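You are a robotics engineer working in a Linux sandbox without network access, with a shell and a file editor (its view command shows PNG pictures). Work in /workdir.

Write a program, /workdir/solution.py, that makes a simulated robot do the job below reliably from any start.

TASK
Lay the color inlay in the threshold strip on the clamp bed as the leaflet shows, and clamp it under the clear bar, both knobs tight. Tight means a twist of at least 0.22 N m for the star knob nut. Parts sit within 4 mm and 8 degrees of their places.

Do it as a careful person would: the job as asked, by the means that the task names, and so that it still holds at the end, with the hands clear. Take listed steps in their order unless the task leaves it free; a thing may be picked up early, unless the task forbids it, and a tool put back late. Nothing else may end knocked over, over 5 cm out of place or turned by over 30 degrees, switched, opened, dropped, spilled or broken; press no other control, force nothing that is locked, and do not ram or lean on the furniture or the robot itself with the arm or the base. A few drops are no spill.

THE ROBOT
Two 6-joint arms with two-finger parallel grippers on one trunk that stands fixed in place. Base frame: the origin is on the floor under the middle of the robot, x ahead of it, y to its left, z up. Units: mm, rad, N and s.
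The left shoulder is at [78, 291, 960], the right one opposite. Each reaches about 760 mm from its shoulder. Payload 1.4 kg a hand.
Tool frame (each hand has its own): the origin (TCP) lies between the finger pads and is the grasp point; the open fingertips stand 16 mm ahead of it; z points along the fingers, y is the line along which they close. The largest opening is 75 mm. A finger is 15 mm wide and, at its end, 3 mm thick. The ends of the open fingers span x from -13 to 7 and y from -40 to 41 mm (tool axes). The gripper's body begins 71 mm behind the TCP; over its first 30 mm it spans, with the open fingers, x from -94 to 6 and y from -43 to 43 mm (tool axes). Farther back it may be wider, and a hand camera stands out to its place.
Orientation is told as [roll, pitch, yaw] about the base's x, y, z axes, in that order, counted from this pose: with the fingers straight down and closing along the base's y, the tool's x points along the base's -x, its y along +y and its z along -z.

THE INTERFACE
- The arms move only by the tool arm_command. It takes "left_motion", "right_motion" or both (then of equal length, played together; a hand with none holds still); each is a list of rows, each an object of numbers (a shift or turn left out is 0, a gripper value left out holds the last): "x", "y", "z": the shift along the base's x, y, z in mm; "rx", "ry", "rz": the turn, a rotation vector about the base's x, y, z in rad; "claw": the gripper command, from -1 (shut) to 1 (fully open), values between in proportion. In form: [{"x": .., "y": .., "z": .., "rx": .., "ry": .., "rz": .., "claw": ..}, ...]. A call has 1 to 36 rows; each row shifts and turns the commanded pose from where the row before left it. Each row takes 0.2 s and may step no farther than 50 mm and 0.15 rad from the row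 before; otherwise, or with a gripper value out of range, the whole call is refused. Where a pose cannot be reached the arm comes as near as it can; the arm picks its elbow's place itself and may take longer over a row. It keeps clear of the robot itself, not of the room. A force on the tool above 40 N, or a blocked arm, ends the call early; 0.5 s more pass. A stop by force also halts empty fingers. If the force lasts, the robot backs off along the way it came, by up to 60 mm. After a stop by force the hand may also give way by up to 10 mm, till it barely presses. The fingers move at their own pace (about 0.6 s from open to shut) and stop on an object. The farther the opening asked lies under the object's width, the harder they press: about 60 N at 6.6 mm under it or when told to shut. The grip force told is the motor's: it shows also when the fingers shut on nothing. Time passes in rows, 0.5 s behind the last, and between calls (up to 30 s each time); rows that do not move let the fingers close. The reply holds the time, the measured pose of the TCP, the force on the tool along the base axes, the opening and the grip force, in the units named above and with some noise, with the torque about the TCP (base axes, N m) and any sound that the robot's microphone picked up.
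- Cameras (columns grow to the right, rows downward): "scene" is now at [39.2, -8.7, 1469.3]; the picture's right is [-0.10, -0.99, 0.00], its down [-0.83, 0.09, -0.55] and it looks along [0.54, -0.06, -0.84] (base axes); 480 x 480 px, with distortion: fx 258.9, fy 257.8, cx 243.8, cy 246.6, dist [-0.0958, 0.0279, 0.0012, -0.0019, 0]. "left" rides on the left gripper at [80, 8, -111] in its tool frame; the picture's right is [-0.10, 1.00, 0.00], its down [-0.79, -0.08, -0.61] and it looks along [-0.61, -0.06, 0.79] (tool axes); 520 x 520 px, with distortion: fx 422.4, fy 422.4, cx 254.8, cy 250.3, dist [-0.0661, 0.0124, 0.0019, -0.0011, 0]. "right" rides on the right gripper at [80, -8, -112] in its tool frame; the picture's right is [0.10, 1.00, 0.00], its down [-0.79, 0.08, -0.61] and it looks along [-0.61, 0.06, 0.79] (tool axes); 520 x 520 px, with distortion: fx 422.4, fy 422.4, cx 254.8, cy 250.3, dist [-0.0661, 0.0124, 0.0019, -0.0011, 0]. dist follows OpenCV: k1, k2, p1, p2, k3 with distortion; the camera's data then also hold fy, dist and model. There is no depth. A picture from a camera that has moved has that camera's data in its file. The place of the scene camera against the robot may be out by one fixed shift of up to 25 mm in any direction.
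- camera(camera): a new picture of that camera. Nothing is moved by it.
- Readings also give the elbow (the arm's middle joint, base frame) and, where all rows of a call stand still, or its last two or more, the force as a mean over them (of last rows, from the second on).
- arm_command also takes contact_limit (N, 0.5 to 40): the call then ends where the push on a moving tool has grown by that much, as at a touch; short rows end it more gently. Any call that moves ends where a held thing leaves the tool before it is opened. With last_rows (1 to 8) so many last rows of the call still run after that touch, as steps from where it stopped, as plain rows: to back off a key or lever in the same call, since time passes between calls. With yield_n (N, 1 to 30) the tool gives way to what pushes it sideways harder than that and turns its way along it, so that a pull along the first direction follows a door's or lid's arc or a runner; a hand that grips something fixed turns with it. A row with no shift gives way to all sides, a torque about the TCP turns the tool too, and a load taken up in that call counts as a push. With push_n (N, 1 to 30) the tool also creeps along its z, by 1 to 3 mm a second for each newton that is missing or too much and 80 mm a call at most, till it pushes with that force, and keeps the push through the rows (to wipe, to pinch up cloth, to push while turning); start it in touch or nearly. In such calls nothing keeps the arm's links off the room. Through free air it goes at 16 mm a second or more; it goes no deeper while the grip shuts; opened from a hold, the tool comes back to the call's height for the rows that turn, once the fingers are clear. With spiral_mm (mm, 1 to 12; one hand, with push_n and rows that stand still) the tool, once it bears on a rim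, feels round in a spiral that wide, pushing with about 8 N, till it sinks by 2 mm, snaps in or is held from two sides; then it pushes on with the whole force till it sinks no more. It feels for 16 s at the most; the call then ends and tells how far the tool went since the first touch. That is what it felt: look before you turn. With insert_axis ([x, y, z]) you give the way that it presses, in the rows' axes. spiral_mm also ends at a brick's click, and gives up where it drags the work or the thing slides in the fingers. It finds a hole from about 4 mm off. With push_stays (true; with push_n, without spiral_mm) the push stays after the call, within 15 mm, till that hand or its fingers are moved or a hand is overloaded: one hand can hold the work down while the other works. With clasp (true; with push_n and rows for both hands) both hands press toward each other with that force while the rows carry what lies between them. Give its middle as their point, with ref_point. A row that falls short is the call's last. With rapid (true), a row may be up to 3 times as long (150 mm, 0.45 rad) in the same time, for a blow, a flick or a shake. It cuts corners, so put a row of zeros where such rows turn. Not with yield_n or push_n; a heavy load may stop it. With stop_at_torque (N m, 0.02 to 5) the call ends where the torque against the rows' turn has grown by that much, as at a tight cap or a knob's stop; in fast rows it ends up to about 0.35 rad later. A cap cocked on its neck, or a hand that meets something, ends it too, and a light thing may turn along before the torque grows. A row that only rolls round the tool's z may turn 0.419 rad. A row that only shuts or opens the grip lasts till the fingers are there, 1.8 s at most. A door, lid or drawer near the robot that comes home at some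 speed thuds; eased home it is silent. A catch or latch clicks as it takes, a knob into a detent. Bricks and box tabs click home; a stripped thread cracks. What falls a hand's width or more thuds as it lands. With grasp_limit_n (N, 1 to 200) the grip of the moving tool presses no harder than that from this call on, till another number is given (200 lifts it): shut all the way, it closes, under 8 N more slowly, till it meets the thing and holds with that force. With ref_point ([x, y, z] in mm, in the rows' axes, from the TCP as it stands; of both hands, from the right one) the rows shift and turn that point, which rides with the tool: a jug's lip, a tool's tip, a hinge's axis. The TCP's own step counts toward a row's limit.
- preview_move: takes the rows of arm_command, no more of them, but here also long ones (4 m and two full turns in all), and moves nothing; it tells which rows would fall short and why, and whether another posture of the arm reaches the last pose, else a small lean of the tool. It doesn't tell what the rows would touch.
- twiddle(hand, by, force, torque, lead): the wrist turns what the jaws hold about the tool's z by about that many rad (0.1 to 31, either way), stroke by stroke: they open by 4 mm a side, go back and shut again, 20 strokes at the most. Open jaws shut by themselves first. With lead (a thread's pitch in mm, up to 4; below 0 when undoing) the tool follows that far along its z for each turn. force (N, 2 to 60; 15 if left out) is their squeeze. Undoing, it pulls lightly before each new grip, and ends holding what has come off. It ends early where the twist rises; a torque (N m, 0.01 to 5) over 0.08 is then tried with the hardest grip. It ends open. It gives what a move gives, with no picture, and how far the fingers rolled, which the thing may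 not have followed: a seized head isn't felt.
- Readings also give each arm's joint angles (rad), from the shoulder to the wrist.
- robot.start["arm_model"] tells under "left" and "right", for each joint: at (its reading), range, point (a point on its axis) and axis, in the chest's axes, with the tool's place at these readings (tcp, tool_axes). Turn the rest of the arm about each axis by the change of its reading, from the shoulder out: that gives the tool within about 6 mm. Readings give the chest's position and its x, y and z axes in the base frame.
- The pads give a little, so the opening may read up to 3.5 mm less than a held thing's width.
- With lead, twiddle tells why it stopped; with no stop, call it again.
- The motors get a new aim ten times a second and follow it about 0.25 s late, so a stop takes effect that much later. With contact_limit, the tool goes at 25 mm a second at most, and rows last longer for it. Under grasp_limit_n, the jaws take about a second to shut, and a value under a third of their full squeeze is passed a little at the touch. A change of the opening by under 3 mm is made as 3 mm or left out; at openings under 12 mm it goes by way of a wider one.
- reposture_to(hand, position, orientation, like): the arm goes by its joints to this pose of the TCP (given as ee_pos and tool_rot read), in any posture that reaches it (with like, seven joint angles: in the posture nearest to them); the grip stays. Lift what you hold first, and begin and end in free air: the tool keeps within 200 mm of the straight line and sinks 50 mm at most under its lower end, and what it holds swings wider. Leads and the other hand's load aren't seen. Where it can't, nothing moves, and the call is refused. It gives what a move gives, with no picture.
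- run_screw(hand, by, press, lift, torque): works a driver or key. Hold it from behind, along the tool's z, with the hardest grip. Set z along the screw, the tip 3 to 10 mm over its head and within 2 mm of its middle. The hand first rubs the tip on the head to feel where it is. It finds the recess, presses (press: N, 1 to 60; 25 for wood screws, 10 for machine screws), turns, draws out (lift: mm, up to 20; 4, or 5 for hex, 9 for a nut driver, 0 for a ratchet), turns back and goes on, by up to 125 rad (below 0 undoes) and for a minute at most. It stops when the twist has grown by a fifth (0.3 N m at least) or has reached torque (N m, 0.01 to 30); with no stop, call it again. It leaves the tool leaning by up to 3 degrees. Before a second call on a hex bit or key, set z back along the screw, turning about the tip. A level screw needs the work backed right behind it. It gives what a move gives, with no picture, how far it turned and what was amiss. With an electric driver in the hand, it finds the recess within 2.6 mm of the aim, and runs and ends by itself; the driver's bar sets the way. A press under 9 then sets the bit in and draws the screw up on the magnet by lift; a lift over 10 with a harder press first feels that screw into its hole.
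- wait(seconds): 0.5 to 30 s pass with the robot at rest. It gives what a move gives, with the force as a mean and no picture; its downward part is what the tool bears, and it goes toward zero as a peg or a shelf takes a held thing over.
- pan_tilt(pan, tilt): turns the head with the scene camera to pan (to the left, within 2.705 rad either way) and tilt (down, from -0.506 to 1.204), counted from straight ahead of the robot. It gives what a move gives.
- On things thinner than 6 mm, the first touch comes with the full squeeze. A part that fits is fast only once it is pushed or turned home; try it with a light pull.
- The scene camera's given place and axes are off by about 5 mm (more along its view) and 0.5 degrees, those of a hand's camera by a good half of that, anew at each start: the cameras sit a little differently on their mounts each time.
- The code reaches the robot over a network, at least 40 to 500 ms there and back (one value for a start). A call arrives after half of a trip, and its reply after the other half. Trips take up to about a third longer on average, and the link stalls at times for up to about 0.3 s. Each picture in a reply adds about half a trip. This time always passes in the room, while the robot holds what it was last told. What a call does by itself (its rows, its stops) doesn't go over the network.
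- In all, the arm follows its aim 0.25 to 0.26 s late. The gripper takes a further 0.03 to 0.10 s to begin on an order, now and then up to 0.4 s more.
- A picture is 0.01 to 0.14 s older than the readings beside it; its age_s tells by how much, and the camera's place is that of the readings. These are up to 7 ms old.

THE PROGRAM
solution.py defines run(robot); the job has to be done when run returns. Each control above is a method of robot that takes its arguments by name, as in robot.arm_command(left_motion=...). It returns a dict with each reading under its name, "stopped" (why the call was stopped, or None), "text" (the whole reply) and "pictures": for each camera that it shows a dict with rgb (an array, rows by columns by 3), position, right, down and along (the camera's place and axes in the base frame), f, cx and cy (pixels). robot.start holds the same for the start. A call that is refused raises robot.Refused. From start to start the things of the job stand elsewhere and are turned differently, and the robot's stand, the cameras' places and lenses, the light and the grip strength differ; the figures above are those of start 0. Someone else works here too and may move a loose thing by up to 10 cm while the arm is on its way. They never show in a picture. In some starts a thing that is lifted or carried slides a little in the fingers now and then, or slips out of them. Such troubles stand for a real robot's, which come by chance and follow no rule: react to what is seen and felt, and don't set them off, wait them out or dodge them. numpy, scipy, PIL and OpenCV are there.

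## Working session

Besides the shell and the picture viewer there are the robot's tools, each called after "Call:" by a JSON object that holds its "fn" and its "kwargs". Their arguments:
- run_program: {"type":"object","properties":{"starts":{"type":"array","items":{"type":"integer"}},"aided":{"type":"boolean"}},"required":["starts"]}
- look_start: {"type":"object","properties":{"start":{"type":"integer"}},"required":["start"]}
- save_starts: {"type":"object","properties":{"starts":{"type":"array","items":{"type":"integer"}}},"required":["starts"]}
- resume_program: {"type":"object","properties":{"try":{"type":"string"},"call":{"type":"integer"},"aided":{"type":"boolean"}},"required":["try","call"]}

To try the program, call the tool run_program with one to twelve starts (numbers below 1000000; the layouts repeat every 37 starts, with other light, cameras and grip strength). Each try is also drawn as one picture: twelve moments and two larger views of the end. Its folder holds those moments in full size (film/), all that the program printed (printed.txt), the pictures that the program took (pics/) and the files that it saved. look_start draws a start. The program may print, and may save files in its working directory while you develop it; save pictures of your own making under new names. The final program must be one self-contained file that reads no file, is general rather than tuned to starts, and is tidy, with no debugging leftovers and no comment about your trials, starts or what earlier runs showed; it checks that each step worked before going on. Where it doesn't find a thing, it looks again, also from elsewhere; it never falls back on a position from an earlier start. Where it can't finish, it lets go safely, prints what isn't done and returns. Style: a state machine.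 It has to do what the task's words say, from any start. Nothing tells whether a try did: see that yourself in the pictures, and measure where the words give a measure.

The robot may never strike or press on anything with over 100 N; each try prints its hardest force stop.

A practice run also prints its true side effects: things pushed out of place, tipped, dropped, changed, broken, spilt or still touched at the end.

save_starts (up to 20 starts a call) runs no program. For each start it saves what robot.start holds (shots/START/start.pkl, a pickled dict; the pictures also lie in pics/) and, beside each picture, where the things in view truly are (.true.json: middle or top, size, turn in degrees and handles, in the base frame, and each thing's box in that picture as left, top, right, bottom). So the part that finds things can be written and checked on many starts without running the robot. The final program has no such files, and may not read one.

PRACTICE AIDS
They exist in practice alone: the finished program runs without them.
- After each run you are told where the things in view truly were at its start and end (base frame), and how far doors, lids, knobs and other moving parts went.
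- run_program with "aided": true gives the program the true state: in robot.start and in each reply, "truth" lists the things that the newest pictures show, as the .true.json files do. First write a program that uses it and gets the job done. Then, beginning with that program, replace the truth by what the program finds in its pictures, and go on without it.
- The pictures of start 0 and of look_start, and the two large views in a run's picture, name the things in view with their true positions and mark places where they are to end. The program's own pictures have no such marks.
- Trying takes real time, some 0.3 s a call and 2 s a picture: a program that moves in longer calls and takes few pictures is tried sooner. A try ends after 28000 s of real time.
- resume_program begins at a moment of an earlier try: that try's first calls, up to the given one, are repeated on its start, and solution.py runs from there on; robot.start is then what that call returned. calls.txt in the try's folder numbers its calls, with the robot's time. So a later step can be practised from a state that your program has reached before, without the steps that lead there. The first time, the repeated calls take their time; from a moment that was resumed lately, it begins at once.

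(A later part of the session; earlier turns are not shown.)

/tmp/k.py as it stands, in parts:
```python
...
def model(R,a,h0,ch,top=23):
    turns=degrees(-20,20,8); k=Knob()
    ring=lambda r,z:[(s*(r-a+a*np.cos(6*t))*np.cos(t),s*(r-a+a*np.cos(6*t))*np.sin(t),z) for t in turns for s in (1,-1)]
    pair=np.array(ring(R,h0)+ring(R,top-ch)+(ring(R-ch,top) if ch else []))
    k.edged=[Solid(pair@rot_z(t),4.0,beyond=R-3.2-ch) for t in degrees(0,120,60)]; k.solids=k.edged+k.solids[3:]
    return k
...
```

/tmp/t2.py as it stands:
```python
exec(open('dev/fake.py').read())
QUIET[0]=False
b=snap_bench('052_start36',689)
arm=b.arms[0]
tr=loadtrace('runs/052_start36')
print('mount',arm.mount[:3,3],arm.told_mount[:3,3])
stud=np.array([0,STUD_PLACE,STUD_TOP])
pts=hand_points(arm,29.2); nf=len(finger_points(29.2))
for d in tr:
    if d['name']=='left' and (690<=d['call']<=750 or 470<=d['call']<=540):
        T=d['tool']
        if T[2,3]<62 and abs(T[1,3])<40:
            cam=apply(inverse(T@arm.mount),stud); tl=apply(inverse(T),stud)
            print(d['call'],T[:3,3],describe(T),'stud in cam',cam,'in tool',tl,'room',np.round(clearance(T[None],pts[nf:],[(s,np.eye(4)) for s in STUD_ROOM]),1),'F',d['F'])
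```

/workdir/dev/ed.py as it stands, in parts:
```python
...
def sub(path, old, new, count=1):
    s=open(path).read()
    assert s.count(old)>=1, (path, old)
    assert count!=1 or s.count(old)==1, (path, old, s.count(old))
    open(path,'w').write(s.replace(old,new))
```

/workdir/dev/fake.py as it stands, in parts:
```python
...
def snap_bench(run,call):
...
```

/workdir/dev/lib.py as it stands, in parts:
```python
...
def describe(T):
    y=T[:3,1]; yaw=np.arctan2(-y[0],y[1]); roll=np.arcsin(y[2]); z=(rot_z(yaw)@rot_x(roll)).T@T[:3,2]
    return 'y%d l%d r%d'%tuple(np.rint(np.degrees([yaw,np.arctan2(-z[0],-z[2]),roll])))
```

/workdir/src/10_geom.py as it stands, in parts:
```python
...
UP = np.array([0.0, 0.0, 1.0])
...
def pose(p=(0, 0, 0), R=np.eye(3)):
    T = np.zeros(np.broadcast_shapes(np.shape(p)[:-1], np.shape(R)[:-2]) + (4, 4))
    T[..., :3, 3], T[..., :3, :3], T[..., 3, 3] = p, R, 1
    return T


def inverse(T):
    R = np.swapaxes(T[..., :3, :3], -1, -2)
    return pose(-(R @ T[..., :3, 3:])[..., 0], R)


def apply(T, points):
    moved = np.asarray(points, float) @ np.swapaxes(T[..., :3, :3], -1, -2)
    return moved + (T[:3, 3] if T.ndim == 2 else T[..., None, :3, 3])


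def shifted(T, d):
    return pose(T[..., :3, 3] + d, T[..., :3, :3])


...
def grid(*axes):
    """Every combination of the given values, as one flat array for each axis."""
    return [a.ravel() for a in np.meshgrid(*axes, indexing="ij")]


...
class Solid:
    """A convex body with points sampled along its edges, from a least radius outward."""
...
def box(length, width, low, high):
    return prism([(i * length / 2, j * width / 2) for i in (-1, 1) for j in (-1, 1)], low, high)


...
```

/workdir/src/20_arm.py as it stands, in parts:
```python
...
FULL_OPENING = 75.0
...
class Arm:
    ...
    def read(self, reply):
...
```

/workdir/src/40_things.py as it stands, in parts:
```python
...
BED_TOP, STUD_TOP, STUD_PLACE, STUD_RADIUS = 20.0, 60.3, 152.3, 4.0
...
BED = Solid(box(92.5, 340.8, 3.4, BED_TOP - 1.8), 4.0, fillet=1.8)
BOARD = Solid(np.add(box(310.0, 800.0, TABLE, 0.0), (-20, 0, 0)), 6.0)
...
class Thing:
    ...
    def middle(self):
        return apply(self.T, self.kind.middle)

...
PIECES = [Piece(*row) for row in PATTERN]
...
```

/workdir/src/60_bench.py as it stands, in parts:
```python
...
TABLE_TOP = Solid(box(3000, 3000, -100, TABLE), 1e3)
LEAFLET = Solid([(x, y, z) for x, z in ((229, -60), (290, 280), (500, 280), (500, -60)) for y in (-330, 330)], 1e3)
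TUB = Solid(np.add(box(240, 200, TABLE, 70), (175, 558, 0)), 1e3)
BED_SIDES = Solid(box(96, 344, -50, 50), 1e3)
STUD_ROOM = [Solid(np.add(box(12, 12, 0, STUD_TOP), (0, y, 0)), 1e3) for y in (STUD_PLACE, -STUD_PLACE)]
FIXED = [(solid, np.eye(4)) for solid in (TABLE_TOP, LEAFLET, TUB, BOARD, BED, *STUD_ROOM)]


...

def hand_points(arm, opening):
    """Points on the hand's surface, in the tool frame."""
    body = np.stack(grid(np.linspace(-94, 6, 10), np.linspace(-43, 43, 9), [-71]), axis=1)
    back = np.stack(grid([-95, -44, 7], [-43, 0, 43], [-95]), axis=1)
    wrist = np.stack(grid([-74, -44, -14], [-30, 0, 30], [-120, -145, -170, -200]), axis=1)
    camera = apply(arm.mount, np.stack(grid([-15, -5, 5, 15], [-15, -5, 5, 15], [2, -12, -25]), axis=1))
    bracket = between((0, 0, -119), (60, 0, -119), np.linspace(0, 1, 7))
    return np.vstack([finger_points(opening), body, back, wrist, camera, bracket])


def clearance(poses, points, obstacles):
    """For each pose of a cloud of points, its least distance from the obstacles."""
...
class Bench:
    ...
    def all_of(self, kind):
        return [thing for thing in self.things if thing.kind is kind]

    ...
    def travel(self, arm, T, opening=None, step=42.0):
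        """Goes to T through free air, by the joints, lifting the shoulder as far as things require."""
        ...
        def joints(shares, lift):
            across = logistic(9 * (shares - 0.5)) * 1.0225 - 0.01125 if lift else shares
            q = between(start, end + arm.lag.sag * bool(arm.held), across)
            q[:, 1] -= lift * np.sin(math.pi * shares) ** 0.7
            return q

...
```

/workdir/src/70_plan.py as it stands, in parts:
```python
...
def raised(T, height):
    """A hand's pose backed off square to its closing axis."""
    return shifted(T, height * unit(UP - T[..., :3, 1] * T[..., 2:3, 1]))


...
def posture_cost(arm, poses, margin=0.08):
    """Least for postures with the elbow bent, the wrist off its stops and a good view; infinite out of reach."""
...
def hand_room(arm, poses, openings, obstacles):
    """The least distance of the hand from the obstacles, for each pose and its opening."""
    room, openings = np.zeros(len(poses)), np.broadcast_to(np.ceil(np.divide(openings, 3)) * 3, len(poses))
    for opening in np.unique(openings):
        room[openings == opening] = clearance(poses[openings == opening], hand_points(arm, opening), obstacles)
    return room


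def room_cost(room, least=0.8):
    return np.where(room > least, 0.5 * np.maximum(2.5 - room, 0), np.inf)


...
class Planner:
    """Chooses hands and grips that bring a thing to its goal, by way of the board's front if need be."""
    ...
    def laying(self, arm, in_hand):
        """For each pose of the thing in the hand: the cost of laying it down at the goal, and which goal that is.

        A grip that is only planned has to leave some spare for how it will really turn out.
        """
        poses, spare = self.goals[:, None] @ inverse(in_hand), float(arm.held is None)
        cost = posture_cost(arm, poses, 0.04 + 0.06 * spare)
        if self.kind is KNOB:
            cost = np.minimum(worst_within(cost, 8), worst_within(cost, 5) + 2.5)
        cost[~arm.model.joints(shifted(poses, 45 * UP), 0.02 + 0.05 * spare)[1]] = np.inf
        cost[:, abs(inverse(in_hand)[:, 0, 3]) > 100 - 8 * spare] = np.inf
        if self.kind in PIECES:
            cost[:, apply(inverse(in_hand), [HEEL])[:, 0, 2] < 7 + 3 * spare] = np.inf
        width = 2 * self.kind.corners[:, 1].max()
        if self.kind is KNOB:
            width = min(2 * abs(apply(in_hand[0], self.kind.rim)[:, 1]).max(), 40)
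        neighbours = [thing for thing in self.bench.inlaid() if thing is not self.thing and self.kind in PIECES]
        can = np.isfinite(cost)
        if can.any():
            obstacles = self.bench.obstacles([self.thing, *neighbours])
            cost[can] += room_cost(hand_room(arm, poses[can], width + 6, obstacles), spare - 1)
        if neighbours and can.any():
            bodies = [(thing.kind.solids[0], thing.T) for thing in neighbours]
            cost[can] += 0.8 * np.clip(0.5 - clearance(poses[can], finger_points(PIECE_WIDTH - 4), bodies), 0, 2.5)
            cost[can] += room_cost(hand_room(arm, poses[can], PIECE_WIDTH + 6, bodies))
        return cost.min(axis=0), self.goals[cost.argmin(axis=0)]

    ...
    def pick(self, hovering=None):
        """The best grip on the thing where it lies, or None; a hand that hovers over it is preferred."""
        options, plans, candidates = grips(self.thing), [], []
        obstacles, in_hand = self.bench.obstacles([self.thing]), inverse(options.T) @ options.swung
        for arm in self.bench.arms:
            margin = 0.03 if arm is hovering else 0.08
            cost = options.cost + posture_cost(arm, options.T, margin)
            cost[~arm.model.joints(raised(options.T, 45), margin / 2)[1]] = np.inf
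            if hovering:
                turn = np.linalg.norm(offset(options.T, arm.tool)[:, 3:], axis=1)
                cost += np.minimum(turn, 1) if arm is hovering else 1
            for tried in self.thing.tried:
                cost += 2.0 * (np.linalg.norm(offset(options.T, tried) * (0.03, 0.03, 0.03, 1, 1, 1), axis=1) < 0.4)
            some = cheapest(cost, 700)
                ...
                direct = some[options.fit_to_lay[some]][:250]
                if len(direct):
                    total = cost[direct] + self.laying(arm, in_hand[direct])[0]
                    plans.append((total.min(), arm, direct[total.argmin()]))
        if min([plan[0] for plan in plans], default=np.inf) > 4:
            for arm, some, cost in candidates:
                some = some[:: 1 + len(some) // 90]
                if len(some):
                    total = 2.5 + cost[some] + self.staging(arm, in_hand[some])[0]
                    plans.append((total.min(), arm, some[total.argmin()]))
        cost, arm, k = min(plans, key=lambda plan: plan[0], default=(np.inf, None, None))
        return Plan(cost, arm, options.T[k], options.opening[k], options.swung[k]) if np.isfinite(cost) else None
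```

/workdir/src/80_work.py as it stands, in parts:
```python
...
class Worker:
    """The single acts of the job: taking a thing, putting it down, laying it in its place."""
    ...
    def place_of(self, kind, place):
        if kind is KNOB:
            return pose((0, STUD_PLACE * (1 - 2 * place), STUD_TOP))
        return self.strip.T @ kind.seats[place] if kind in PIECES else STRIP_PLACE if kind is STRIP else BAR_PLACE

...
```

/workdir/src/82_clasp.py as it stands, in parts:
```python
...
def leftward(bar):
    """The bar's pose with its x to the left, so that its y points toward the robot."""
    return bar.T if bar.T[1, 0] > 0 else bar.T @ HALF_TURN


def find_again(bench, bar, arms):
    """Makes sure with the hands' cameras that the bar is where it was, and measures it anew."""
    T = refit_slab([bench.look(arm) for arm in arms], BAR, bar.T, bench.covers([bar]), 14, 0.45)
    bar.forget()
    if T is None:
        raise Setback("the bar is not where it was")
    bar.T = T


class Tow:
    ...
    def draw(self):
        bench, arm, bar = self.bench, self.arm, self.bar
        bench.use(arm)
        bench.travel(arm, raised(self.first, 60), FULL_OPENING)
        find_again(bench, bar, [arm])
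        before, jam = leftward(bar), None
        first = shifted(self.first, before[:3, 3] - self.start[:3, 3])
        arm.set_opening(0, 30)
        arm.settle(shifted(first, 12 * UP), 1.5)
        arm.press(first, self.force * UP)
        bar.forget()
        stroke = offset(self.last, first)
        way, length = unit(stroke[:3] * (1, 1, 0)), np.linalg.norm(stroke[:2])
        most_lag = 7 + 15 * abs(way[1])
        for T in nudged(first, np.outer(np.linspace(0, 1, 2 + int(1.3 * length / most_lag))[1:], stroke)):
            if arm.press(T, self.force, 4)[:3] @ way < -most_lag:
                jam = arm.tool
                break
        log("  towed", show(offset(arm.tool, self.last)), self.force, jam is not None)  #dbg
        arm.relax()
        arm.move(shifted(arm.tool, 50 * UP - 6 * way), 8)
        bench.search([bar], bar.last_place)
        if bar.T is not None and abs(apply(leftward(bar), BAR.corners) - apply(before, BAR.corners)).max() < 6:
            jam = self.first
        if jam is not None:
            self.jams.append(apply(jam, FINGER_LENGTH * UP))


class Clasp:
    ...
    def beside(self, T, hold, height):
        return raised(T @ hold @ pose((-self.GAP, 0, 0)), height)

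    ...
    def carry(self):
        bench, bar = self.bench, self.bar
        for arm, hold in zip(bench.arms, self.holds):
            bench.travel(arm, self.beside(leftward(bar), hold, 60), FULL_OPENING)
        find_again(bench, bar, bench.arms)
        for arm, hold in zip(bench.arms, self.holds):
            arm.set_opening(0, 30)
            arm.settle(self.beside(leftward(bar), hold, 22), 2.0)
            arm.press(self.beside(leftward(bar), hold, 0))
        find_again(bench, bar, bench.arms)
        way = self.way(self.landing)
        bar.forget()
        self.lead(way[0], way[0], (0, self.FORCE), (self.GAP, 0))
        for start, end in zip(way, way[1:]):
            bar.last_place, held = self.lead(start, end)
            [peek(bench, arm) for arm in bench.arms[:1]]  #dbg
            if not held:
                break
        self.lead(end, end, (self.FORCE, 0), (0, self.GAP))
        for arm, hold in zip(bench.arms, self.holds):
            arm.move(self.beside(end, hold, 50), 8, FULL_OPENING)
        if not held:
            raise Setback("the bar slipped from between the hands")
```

```bash
cd /workdir && python3 - <<'E'
exec(open('dev/ed.py').read())
f='src/60_bench.py'
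sub(f,'''def hand_points(arm, opening):
    """Points on the hand's surface, in the tool frame."""
''','''def camera_points(arm):
    return apply(arm.mount, np.stack(grid([-15, -5, 5, 15], [-15, -5, 5, 15], [2, -12, -25]), axis=1))


def hand_points(arm, opening):
    """Points on the hand's surface, in the tool frame."""
''')
sub(f,'''    camera = apply(arm.mount, np.stack(grid([-15, -5, 5, 15], [-15, -5, 5, 15], [2, -12, -25]), axis=1))
''','')
sub(f,'''body, back, wrist, camera, bracket])''','''body, back, wrist, camera_points(arm), bracket])''')
sub(f,'''STUD_ROOM = [Solid(np.add(box(12, 12, 0, STUD_TOP), (0, y, 0)), 1e3) for y in (STUD_PLACE, -STUD_PLACE)]
FIXED = [(solid, np.eye(4)) for solid in (TABLE_TOP, LEAFLET, TUB, BOARD, BED, *STUD_ROOM)]
''','''STUD_ROOM = [(Solid(box(12, 12, 0, STUD_TOP), 1e3), pose((0, y, 0))) for y in (STUD_PLACE, -STUD_PLACE)]
FIXED = [(solid, np.eye(4)) for solid in (TABLE_TOP, LEAFLET, TUB, BOARD, BED)] + STUD_ROOM
''')
f='src/70_plan.py'
sub(f,'''        A grip that is only planned has to leave some spare for how it will really turn out.
        """
        poses, spare = self.goals[:, None] @ inverse(in_hand), float(arm.held is None)
        cost = posture_cost(arm, poses, 0.04 + 0.06 * spare)
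''','''        A grip that is only planned should leave some spare for how it will really turn out.
        """
        poses, spare = self.goals[:, None] @ inverse(in_hand), float(arm.held is None)
        cost = posture_cost(arm, poses, 0.04 + 0.025 * spare) + 2 * spare * ~arm.model.joints(poses, 0.1)[1]
''')
sub(f,'''            cost[can] += room_cost(hand_room(arm, poses[can], width + 6, obstacles), spare - 1)
''','''            cost[can] += room_cost(hand_room(arm, poses[can], width + 6, obstacles), spare - 1)
            cost[can] += 0.6 * np.maximum(12 - clearance(poses[can], camera_points(arm), STUD_ROOM), 0)
''')
sub(f,'''total = 2.5 + cost[some] + self.staging''','''total = 2.5 + 0.3 * len(self.thing.tried) + cost[some] + self.staging''')
sub(f,'''        """The best grip on the thing where it lies, or None; a hand that hovers over it is preferred."""
''','''        """The best grip on the thing where it lies, or None; a hand that hovers over it is preferred.

        The more grips have been tried on it, the less is expected from putting it aside once more.
        """
''')
f='src/82_clasp.py'
sub(f,'''def find_again(''','''def overlooking(T):
    """Where a hand looks down on a pose that it is to take, high enough for its lower finger to open."""
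    return shifted(raised(T, 60), FULL_OPENING / 2 * abs(T[2, 1]) * UP)


def find_again(''')
sub(f,'''bench.travel(arm, raised(self.first, 60), FULL_OPENING)''','''bench.travel(arm, overlooking(self.first), FULL_OPENING)''')
sub(f,'''bench.travel(arm, self.beside(leftward(bar), hold, 60), FULL_OPENING)''','''bench.travel(arm, overlooking(self.beside(leftward(bar), hold, 0)), FULL_OPENING)''')
E
grep -n "STUD_ROOM" src/*.py; sed -i 's/\[(s,np.eye(4)) for s in STUD_ROOM\]/STUD_ROOM/' /tmp/t2.py
python3 /tmp/t1.py | head -15
cat > /tmp/t5.py <<'E'
exec(open('dev/fake.py').read())
QUIET[0]=False
for call in (565,592,615,764,786,807):
    b=snap_bench('052_start36',call); w=Worker(b)
    th=[t for t in b.all_of(PIECES[4]) if abs(t.middle[1])<100][0]
    P=Planner(b,th,w.place_of(PIECES[4],0))
    t=time.time(); p=P.pick(); print(call,len(th.tried),p.arm.name,round(p.cost,2),describe(p.T),round(time.time()-t,2))
E
python3 /tmp/t5.py
```

```text
src/60_bench.py:14:STUD_ROOM = [(Solid(box(12, 12, 0, STUD_TOP), 1e3), pose((0, y, 0))) for y in (STUD_PLACE, -STUD_PLACE)]
src/60_bench.py:15:FIXED = [(solid, np.eye(4)) for solid in (TABLE_TOP, LEAFLET, TUB, BOARD, BED)] + STUD_ROOM
src/70_plan.py:132:            cost[can] += 0.6 * np.maximum(12 - clearance(poses[can], camera_points(arm), STUD_ROOM), 0)
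call 615 [('black piece', np.float64(0.1)), ('pink piece', np.float64(0.5)), ('green piece', np.float64(0.1)), ('brown piece', np.float64(1.1)), ('black piece', np.float64(0.5)), ('pink piece', np.float64(0.1)), ('green piece', np.float64(0.5)), ('brown piece', np.float64(0.5))]
left y-90 l-54 r0 post 3.5 3.5 up 1 heel 127.7 room 2.8 3.2 total 4.5 [0.37, 1.11, 1.0, 0.51, 0.71, -1.0]
left y-90 l-48 r0 post 3.3 3.3 up 1 heel 126.9 room 2.8 3.2 total 4.8 [0.39, 1.15, 0.87, 0.67, 0.81, -1.03]
left y-90 l-42 r0 post 6.6 6.6 up 0 heel 124.9 room 2.9 3.2 total inf [0.42, 1.24, 0.64, 0.86, 0.91, -1.05]
left y90 l24 r0 post inf 5.6 up 0 heel 35.5 room 2.8 3.2 total inf [0.37, 1.28, 0.61, 1.03, 1.18, 1.97]
left y90 l30 r0 post inf 2.1 up 1 heel 24.1 room 2.8 3.2 total 4.6 [0.35, 1.21, 0.81, 0.86, 1.08, 1.96]
left y90 l36 r0 post inf 1.3 up 1 heel 12.4 room 2.8 3.2 total 4.8 [0.34, 1.19, 0.91, 0.74, 0.98, 1.97]
left y90 l42 r0 post inf 1.3 up 0 heel 0.7 room -2.3 2.4 total inf [0.34, 1.19, 0.97, 0.62, 0.88, 2.01]
right y-90 l30 r0 post inf 8.6 up 0 heel 24.1 room 2.8 3.2 total inf [0.32, 1.39, 0.43, 1.19, 1.04, 1.86]
right y-90 l36 r0 post 6.7 6.7 up 0 heel 12.4 room 2.8 3.2 total inf [0.3, 1.37, 0.54, 1.07, 0.94, 1.86]
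right y-90 l42 r0 post 5.6 5.6 up 1 heel 0.7 room -2.3 0.6 total inf [0.3, 1.37, 0.61, 0.95, 0.85, 1.89]
right y-90 l48 r0 post 4.3 4.3 up 1 heel -10.9 room -4.2 -4.1 total inf [0.29, 1.36, 0.7, 0.83, 0.75, 1.91]
right y90 l-54 r0 post 6.0 6.0 up 1 heel 127.7 room -2.7 2.8 total inf [0.33, 1.25, 0.73, 0.78, 0.66, -1.11]
right y90 l-48 r0 post 8.1 8.1 up 0 heel 126.9 room -3.2 3.2 total inf [0.36, 1.29, 0.59, 0.94, 0.76, -1.14]
right y90 l-42 r0 post inf 10.4 up 0 heel 124.9 room 2.8 3.2 total inf [0.38, 1.34, 0.43, 1.1, 0.86, -1.15]
565 3 left 12.47 y-67 l-36 r2 0.88
592 4 left 4.01 y-150 l36 r0 1.26
615 5 left 4.02 y-135 l36 r0 1.23
764 9 left 4.0 y76 l36 r0 1.21
786 10 left 4.03 y60 l36 r0 1.21
807 11 left 4.03 y-150 l36 r0 1.31
```

```bash
cd /workdir && n=$(grep -n "STATE FETCH" runs/052_start67/dbg.txt | head -1 | cut -d: -f1) && tail -n +$n runs/052_start67/dbg.txt | grep -v -E '^     (move|press)|^  lies|^  inlay' | cut -c1-200 | head -90; echo; echo ======29; n=$(grep -n "STATE FETCH" runs/052_start29/dbg.txt | head -1 | cut -d: -f1) && tail -n +$n runs/052_start29/dbg.txt | grep -v -E '^     (move|press)|^  lies|^  inlay' | cut -c1-200 | head -130
```

```text
STATE FETCH ('bar', 0) call 557 t=1202 cpu=73 rss=224
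STATE INSPECT ('bar', 0) call 557 t=1202 cpu=73 rss=224
look 106 left (0.98, 268) at [-44.8  60.3 131.1] moved [ 0.3 -0.3  0.2 -0.  -0.  -0.1]
look 107 right (0.96, 287) at [-28.8 -68.7 135.5] moved [ 0.  -0.1  0.3  0.  -0.  -0. ]
STATE CHOOSE ('bar', 0) call 563 t=1226 cpu=76 rss=224
STATE ADJUST ('bar', 0) call 563 t=1226 cpu=76 rss=224
plan blue piece right 5.2 y-90 l36 r0 [-0.8 13.1 54.4] 41.6
look 108 right (0.97, 151) at [ -5.1  15.3 100.3] moved [-0.2  0.5 -0.  -0.  -0.   0. ]
plan blue piece right 5.2 y-90 l36 r0 [-0.8 13.1 54.4] 41.6
  at grip [ 0.7 -1.1 -0.3  0.1 -0.  -0.1]
  closed 29.1 [ 0.3 -0.8  1.7  0.3 -0.1 -0. ]
look 109 right (0.97, 137) at [  1.6   9.9 102.7] moved [-0.   0.1 -0.2 -0.  -0.  -0. ]
STATE CHOOSE ('bar', 0) call 578 t=1254 cpu=78 rss=224
STATE FIND ('bar', 0) call 578 t=1254 cpu=78 rss=224
STATE FETCH ('bar', 0) call 578 t=1254 cpu=78 rss=224
STATE INSPECT ('bar', 0) call 578 t=1254 cpu=78 rss=224
look 110 left (0.99, 278) at [-46.3  60.7 129.4] moved [-0.1 -0.3  0.  -0.  -0.  -0.1]
look 111 right (0.97, 290) at [-28.5 -67.4 136.4] moved [-0.1  0.1  0.1  0.  -0.   0. ]
STATE CHOOSE ('bar', 0) call 584 t=1278 cpu=81 rss=224
STATE FIND ('bar', 0) call 584 t=1278 cpu=81 rss=224
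STATE FETCH ('bar', 0) call 584 t=1278 cpu=81 rss=224
clasp 6.6 [-124.2    0.     6. ] 21.84 ['y0 l0 r-63', 'y180 l0 r50']
tow 9.79 left y-120 l0 r55 [163.9  96.6  17.3] y-120 l0 r35 [99.5 94.5 27.9]
look 112 left (1.0, 68) at [125.8 126.9  65. ] moved [ 0.7  0.4  0.5 -0.1 -0.1  0.1]
  way 1 0.72 166 0.2 [175.    8.3 -12.2] 0.04
  way 2 0.97 228 0.19 [168.8   5.2  -5.8] 9.38
  towed [ -7.5   4.7 -13.1   1.    2.2   0.4] [-1.4  0.  -4. ] False
look 113 right (0.99, 190) at [-36.6  -8.8 197.7] moved [ 0.5  0.4  0.2  0.1 -0.1 -0. ]
slab bar 1.59 1.53 [156.  12.]
  way 1 0.96 186 0.06 [167.1  11.1 -11.9] 0.03
  way 2 0.46 116 0.79 [158.4  14.4  -5.6] 12.46
STATE FIND ('bar', 0) call 611 t=1353 cpu=85 rss=224
STATE FETCH ('bar', 0) call 611 t=1353 cpu=85 rss=224
STATE INSPECT ('bar', 0) call 611 t=1353 cpu=85 rss=224
look 114 left (0.98, 280) at [-45.1  60.5 131. ] moved [ 0.1 -0.4  0.  -0.   0.  -0.1]
look 115 right (1.0, 97) at [-21.8  11.  102.3] moved [ 0.2  0.1  0.  -0.   0.  -0. ]
look 116 right (0.98, 295) at [-31.9 -63.1 131.7] moved [-0.3 -0.  -0.1 -0.1  0.1  0.1]
STATE CHOOSE ('bar', 0) call 619 t=1381 cpu=89 rss=224
STATE ADJUST ('bar', 0) call 619 t=1381 cpu=89 rss=224
plan blue piece right 6.53 y-90 l36 r0 [-0.7  8.6 52.5] 41.6
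look 117 right (0.97, 152) at [ -2.    8.4 102.2] moved [ 0.1  0.3  0.1 -0.  -0.1 -0. ]
plan blue piece right 6.68 y-90 l36 r0 [-0.7  8.6 52.5] 41.6
  at grip [ 0.1  0.1 -1.2  0.   0.3 -0.1]
  closed 29.4 [-0.   0.2 -1.3  0.1  0.1 -0.2]
look 118 right (0.96, 130) at [ 1.7 10.9 96. ] moved [ 0.2  0.5 -0.  -0.  -0.1  0.1]
STATE CHOOSE ('bar', 0) call 639 t=1418 cpu=91 rss=224
STATE ADJUST ('bar', 0) call 639 t=1418 cpu=91 rss=224
plan blue piece right 3.69 y-90 l36 r0 [ -0.2 -13.8  52.6] 41.6
look 119 right (0.99, 151) at [ -2.8 -13.1  95.7] moved [-0.1 -0.  -0.2 -0.   0.  -0. ]
plan blue piece right 3.72 y-90 l36 r0 [ -0.2 -13.8  52.6] 41.6
  at grip [-0.3 -0.4 -0.8  0.1 -0.1 -0. ]
  closed 29.4 [ 0.5  0.   1.2  0.2 -0.3  0.1]
look 120 right (0.99, 131) at [  1.1 -12.7  95.8] moved [ 0.2 -0.1 -0.2 -0.  -0.  -0. ]
STATE CHOOSE ('bar', 0) call 656 t=1445 cpu=93 rss=224
STATE ADJUST ('bar', 0) call 656 t=1445 cpu=93 rss=224
plan blue piece right 9.64 y-90 l36 r0 [ 0.3 10.8 54.3] 41.6
look 121 right (0.96, 139) at [  1.3   8.7 107.5] moved [ 0.3  0.1  0.3  0.  -0.1 -0. ]
plan blue piece right 9.7 y-90 l36 r0 [ 0.3 10.8 54.3] 41.6
  at grip [ 0.5 -0.2  0.2 -0.1  0.   0. ]
  closed 29.4 [ 0.3 -0.3  0.8 -0.1 -0.1 -0. ]
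look 122 right (0.97, 135) at [ 1.1 11.6 97.5] moved [ 0.2  0.1 -0.2 -0.  -0.  -0. ]
STATE CHOOSE ('bar', 0) call 672 t=1471 cpu=95 rss=224
STATE FIND ('bar', 0) call 672 t=1471 cpu=95 rss=224
STATE FETCH ('bar', 0) call 672 t=1471 cpu=95 rss=224
STATE INSPECT ('bar', 0) call 672 t=1471 cpu=95 rss=224
look 123 left (0.98, 286) at [-45.7  58.6 129.1] moved [ 0.  -0.2 -0.   0.   0.1 -0.1]
look 124 right (0.95, 274) at [-41.9 -63.3 131.3] moved [ 0.2  0.1  0.2  0.  -0.  -0. ]
STATE CHOOSE ('bar', 0) call 678 t=1495 cpu=98 rss=224
STATE FIND ('bar', 0) call 678 t=1495 cpu=98 rss=224
STATE FETCH ('bar', 0) call 678 t=1495 cpu=98 rss=224
clasp 3.67 [-123.2    0.     3.3] 12.01 ['y0 l0 r-50', 'y180 l0 r40']
look 125 left (1.0, 30) at [125.4 199.2  47. ] moved [ 0.7  0.1  1.2 -0.1 -0.1  0. ]
look 126 right (1.0, 49) at [ 106.6 -163.7   56.7] moved [ 0.1  0.4  0.5  0.  -0.1  0. ]
  way 1 0.84 59 0.01 [167.5  12.1 -12. ] 0.0
  way 2 0.48 43 0.04 [159.9  14.   -5.8] 13.03
look 127 left (1.0, 14) at [172.4 193.4   3.5] moved [0. 0. 0. 0. 0. 0.]
look 128 right (1.0, 13) at [ 146.6 -171.     5.2] moved [0. 0. 0. 0. 0. 0.]
  way 1 0.97 73 0.23 [166.4  10.8 -12.1] 0.05
  way 2 0.27 25 3.61 [165.2  10.3  -6.1] 12.8
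  clasp [-1.3 -5.9  2.3 -1.1 -0.1 -1.5] [-1.4  3.6  1.9  0.8  0.2  0.8]
  clasp [ -7.2  -5.8 -11.5  -0.5   1.9  -1.3] [-4.2  3.9 -7.9  0.6  1.2  0.8]
  clasp [ -6.3  -6.  -11.5  -0.5   1.8  -1.3] [-2.4  3.6 -3.9  0.4  0.8  0.7]
  clasp [-5.1 -3.7 -6.1 -0.4  1.2 -1.2] [-0.1  2.7 -1.6  0.8  0.6  0.4]
  clasp [-3.  -3.2 -1.4 -0.4  0.7 -0.9] [-0.3  1.3  0.8  0.5  0.7  0.3]
  clasp [-1.7 -3.3  0.6 -0.6  0.5 -0.9] [-1.7  2.3  0.1  0.3  0.9  0.5]
  clasp [-0.3  6.4  0.5 -0.3  0.2 -0.4] [ 1.8 -7.5  1.3  0.3  0.2  0.3]
STATE FIND ('bar', 0) call 701 t=1568 cpu=101 rss=224
look 129 right (0.82, 263) at [-226.4  -26.5  252.9] moved [ 0.2 -0.1  0.1 -0.1 -0.1 -0. ]
slab bar 1.01 1.61 [-123.    0.]
  way 0 0.98 250 0.18 [-124.5    0.6   -0.1] 0.02

======29
STATE FETCH ('bar', 0) call 665 t=1421 cpu=104 rss=650
STATE INSPECT ('bar', 0) call 665 t=1421 cpu=104 rss=650
look 123 left (0.99, 272) at [-42.9  65.  132. ] moved [ 0.2 -0.9 -0.4 -0.  -0.1 -0.1]
look 124 right (0.97, 273) at [-40.2 -61.3 127.3] moved [-0.   0.4  0.3 -0.   0.   0. ]
STATE CHOOSE ('bar', 0) call 671 t=1445 cpu=107 rss=650
STATE FIND ('bar', 0) call 671 t=1445 cpu=107 rss=650
STATE FETCH ('bar', 0) call 671 t=1445 cpu=107 rss=650
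clasp 6.47 [-124.4    0.     6.6] 24.01 ['y0 l0 r-58', 'y180 l0 r53']
tow 10.21 left y-105 l0 r50 [172.7 189.8  12.9] y-105 l0 r40 [136.4 189.3  15. ]
look 125 left (1.0, 42) at [130.9 206.2  58.8] moved [ 1.9  0.   1.7 -0.  -0.2 -0. ]
  way 1 1.0 206 0.1 [182.5  64.8 -11.6] 0.12
  towed [-0.4  0.7 -7.3  0.  -0.1 -0. ] [-1.4  0.  -4. ] False
look 126 left (0.99, 168) at [-27.5  69.5 187.4] moved [-0.3 -0.9  0.2 -0.  -0.1 -0.1]
slab bar 1.21 1.48 [168.  69.]
  way 1 1.0 254 0.17 [181.3  66.6 -11.8] 0.01
STATE FIND ('bar', 0) call 690 t=1499 cpu=111 rss=650
STATE FETCH ('bar', 0) call 690 t=1499 cpu=111 rss=650
STATE INSPECT ('bar', 0) call 690 t=1499 cpu=111 rss=650
look 127 left (0.98, 286) at [-46.4  66.5 126.6] moved [ 0.2 -0.8 -0.9  0.   0.  -0.1]
look 128 right (0.96, 268) at [-39.5 -60.5 127.2] moved [-0.2  0.2  0.4 -0.  -0.1  0.1]
STATE CHOOSE ('bar', 0) call 695 t=1513 cpu=114 rss=650
STATE FIND ('bar', 0) call 695 t=1513 cpu=114 rss=650
STATE FETCH ('bar', 0) call 695 t=1513 cpu=114 rss=650
clasp 5.96 [-124.4    0.     6.6] 24.01 ['y0 l0 r-58', 'y180 l0 r53']
look 129 left (1.0, 15) at [139.  260.4  47.2] moved [0. 0. 0. 0. 0. 0.]
look 130 right (0.94, 34) at [ 115.6 -107.    47.2] moved [ 0.7 -0.1  0.8 -0.  -0.1  0. ]
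  way 1 0.69 58 0.04 [182.4  67.9 -11.7] 0.08
look 131 left (1.0, 13) at [190.7 251.1   3.1] moved [0. 0. 0. 0. 0. 0.]
look 132 right (1.0, 11) at [ 159.7 -113.9    0.1] moved [0. 0. 0. 0. 0. 0.]
  way 1 0.55 50 0.34 [182.   67.6 -12.1] 0.1
  clasp [-0.6 -6.6  1.3 -0.7 -0.3 -1. ] [-0.5  3.8 -1.1  0.5  0.8  1.3]
  clasp [-4.9 -6.5 -7.8 -0.5  1.  -0.7] [ -7.4   3.6 -15.2   0.1   2.1   1.5]
  clasp [-3.7 -6.1 -7.7 -0.3  1.3 -0.5] [ -6.1   4.1 -15.3   0.    2.2   1.4]
  clasp [-2.6 -4.8 -3.6 -0.4  0.7 -0.6] [-5.9  3.9 -8.   0.2  1.5  1.3]
  clasp [-0.4 -2.2  1.2 -0.3 -0.  -0.3] [-4.3  3.9 -2.3  0.7  1.   1. ]
  clasp [-1.4 -2.2  0.2 -0.4  0.4 -0.4] [-3.5  3.8 -0.9  0.5  1.1  1.1]
  clasp [ 0.9  7.3  1.7 -0.1 -0.3 -0.3] [-0.5 -6.8 -0.9  0.3  0.1  0.2]
STATE FIND ('bar', 0) call 723 t=1591 cpu=117 rss=650
look 133 left (0.98, 236) at [-264.7    9.5  237.5] moved [-0.6 -0.3 -0.3  0.1  0.  -0.1]
slab bar 1.59 1.57 [-123.    0.]
  way 0 1.0 254 0.29 [-125.2    0.5   -0.2] 0.05
STATE FETCH ('bar', 0) call 726 t=1600 cpu=117 rss=650
STATE INSPECT ('bar', 0) call 726 t=1600 cpu=117 rss=650
look 134 left (0.99, 286) at [-47.1  61.8 126.5] moved [ 0.  -1.  -0.6  0.   0.  -0.2]
look 135 right (0.95, 273) at [-40.8 -61.7 125.2] moved [-0.2 -0.   0.4 -0.  -0.   0. ]
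STATE CHOOSE ('bar', 0) call 731 t=1615 cpu=120 rss=650
STATE FIND ('bar', 0) call 731 t=1615 cpu=120 rss=650
STATE FETCH ('bar', 0) call 731 t=1615 cpu=120 rss=650
STATE TAKE ('bar', 0) call 731 t=1615 cpu=123 rss=650
plan bar left 4.56 y91 l36 r0 [-125.6   19.4   23.1] 46.0
look 136 left (1.0, 45) at [-123.8   23.9   71.3] moved [ 0.6  0.3 -0.4  0.  -0.   0. ]
  way 0 0.97 112 0.09 [-125.4    0.6    0.1] 0.01
plan bar left 4.73 y91 l36 r0 [-125.8   19.4   23.5] 46.0
  at grip [ 0.9 -0.4  0.7 -0.  -0.  -0.4]
  closed 33.3 [ 1.1 -0.8  1.7 -0.3 -0.1 -0.3]
look 137 left (0.96, 55) at [-128.4   20.5   53.8] moved [-0.1 -0.1 -0.5  0.   0.  -0. ]
  held 1.0 49 moved [ 1.  -1.  -0.9 -0.   0.   0. ] opening 33.3
  laying cost 3.81
STATE LAY ('bar', 0) call 742 t=1650 cpu=129 rss=650
look 138 left (0.99, 125) at [ -0.2  15.2 106. ] moved [ 0.6  0.7 -1.2  0.1  0.1  0.1]
look 139 right (0.96, 137) at [ -34.1 -151.1  158.7] moved [-0.3  0.1 -0.1 -0.   0.   0. ]
  held 0.96 162 moved [ 0.1 -0.   0.  -0.3 -0.2 -0.5] opening 33.3
look 140 left (0.99, 104) at [-1.7 18.5 86.6] moved [-0.2  0.1 -0.7  0.1  0.1 -0. ]
look 141 right (0.98, 158) at [ -34.3 -150.9  158.7] moved [-0.5  0.2 -0.1  0.   0.   0. ]
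  held 0.96 163 moved [ 0.7  0.2 -0.8 -0.2  0.1 -0.2] opening 33.3
  over [-2.   0.  23.   0.1  0.5 -0.1]
  ends [ 149.5   -2.3   20.2 -150.5   -2.3   20.9]
look 142 left (0.99, 115) at [ 2.2 18.4 94.1] moved [-0.1  0.4 -0.4  0.   0.1  0.1]
look 143 right (0.95, 173) at [ -34.5 -150.8  158.4] moved [-0.6  0.4 -0.4 -0.   0.1  0.1]
  held 0.86 149 moved [-0.5  0.5  0.7 -0.1 -0.4 -0.4] opening 33.3
  over [ 1.9 -0.1 29.7  0.3 -0.1  0.3]
  ends [ 150.4   -0.3   16.  -149.6   -0.    15.1]
look 144 left (1.0, 95) at [ 1.1 18.  76. ] moved [ 0.3  0.3  1.4 -0.1 -0.2  0. ]
look 145 right (0.96, 135) at [ -34.8 -150.5  158.3] moved [-0.8  0.6 -0.5 -0.   0.1  0.1]
  held 0.43 77 moved [-3.1 -0.4  1.8 -0.1 -0.2  0.3] opening 33.7
  ends [ 150.8   -2.8    9.5 -149.2   -0.4    6.9]
STATE CHECK ('bar', 0) call 770 t=1698 cpu=132 rss=650
look 146 right (0.97, 131) at [ -22.1 -148.6  129. ] moved [-0.4  0.4  0.  -0.  -0.   0.1]
look 147 left (0.78, 170) at [-25.3 172.1 133. ] moved [-1.   0.3  1.6 -0.  -0.1 -0. ]
  bar 0.8 208 [-0.8  0.5 -2.7  4.  -0.3 18.9]
look 148 right (0.92, 162) at [  -1.  -112.1  118.1] moved [-0.3  0.4 -0.4 -0.  -0.  -0.1]
  tamped [   0.  -106.6   53.1] y135 l14 r-15 -0.36
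look 149 left (0.96, 216) at [ -3.6 111.5 118.8] moved [ 0.9  0.2  0.1  0.1 -0.1  0.1]
  tamped [ -0.  106.6  53.1] y-120 l0 r15 14.59
SETBACK the bar does not lie in its place
STATE RECOVER ('bar', 0) call 796 t=1773 cpu=134 rss=650
STATE CHOOSE ('bar', 0) call 798 t=1775 cpu=134 rss=650
STATE FIND ('bar', 0) call 798 t=1775 cpu=134 rss=650
STATE FETCH ('bar', 0) call 798 t=1775 cpu=134 rss=650
STATE TAKE ('bar', 0) call 798 t=1775 cpu=137 rss=650
plan bar right 7.03 y-91 l36 r-1 [  0.9 -59.   68.3] 46.0
look 150 right (0.97, 154) at [  2.7 -61.1 115.2] moved [ 0.1 -0.1 -0.1  0.  -0.1 -0. ]
  way 0 0.0 0 0.0 [ 1.7 -0.3  0. ] 0.0
  propped 0.78 94 [ 6.1 -0.4 49.2] 6.21
plan bar right 8.95 y-93 l42 r-5 [  5.3 -49.3  65. ] 46.0
  at grip [ 1.1  0.1  5.4  0.1 -0.1 -0.2]
  closed 33.7 [ 1.7  0.2  5.4  0.1 -0.4  0.2]
look 151 right (1.0, 103) at [  3.7 -50.3  94.3] moved [-0.4  0.3  0.   0.  -0.1  0. ]
  held 0.94 48 moved [ 0.5  1.  -0.4  0.1 -0.1 -0.3] opening 33.7
  laying cost 1.39
STATE LAY ('bar', 0) call 811 t=1811 cpu=144 rss=650
look 152 right (1.0, 108) at [  2.7 -51.2 127.1] moved [-0.  -0.  -0.6 -0.1 -0.  -0. ]
look 153 left (0.97, 202) at [-27.7 157.  168.5] moved [-0.2  0.3  0.  -0.   0.1  0.1]
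  held 0.97 147 moved [-0.5 -0.   0.5 -0.1  0.2 -0.4] opening 33.7
look 154 right (1.0, 100) at [ -1.  -48.   91.3] moved [ 0.1 -0.3 -0.4 -0.  -0.  -0.1]
look 155 left (0.97, 149) at [-27.8 156.8 168.6] moved [-0.3  0.   0.1 -0.1  0.1  0.1]
  held 0.92 154 moved [ 0.2  0.1 -0.1 -0.1  0.1  0.1] opening 33.7
  over [-0.9 -1.  25.3 -0.2  0.2 -0.2]
  ends [ 151.1   -0.8    9.1 -148.9   -0.7    5.4]
look 156 right (0.98, 82) at [ -0.8 -46.5  66.9] moved [-0.3  0.3 -0.2 -0.  -0.   0. ]
look 157 left (0.95, 170) at [-27.9 156.5 168.6] moved [-0.4 -0.3  0.2 -0.1  0.   0. ]
  held 0.82 146 moved [ 1.4 -0.1  0.1 -0.1  0.1  0.2] opening 33.7
  ends [ 148.3   -1.3    2.  -151.7   -0.5    1.3]
STATE CHECK ('bar', 0) call 829 t=1844 cpu=146 rss=650
look 158 right (0.95, 102) at [ -21.2 -144.6  124. ] moved [-0.7 -0.1 -0.1  0.1  0.  -0. ]
look 159 left (0.98, 213) at [-22.6 170.5 133.3] moved [-1.1  0.1  1.6 -0.  -0.1 -0.1]
  bar 0.68 178 [-0.1  0.5 -0.4  0.9  0.5 -1.3]
STATE CHOOSE ('bar', 0) call 835 t=1862 cpu=148 rss=650
STATE FIND ('knob', 0) call 835 t=1862 cpu=148 rss=650
STATE TAKE ('knob', 0) call 835 t=1862 cpu=148 rss=650
plan knob left 2.92 y-16 l-30 r0 [-158.2  395.4   30.8] 46.58
look 160 left (0.88, 104) at [-157.7  397.4   71.1] moved [-0.7  0.9 -1.7  0.1  0.2  0. ]
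  found knob 11.07 [-151.7  393.3   11.5] 43.97 0.01
  refit 0.92 35 [ 0.1 -0.2  0.  -0.  -0.   0.1] [(0.92, 35)]
plan knob left 2.91 y-16 l-30 r0 [-158.2  395.2   30.8] 46.58
  at grip [ 1.2  0.4  0.8  0.2 -0.2  0. ]
  closed 34.0 [ 1.1  0.6  0.5  0.2 -0.   0.1]
look 161 left (0.87, 90) at [-155.1  396.7   62.1] moved [-0.4  0.2 -1.2  0.1  0.1  0.1]
  held 0.92 22 moved [-0.7  0.9 -0.3  0.2 -1.3 -0.1] opening 34.0
  laying cost 1.63
```

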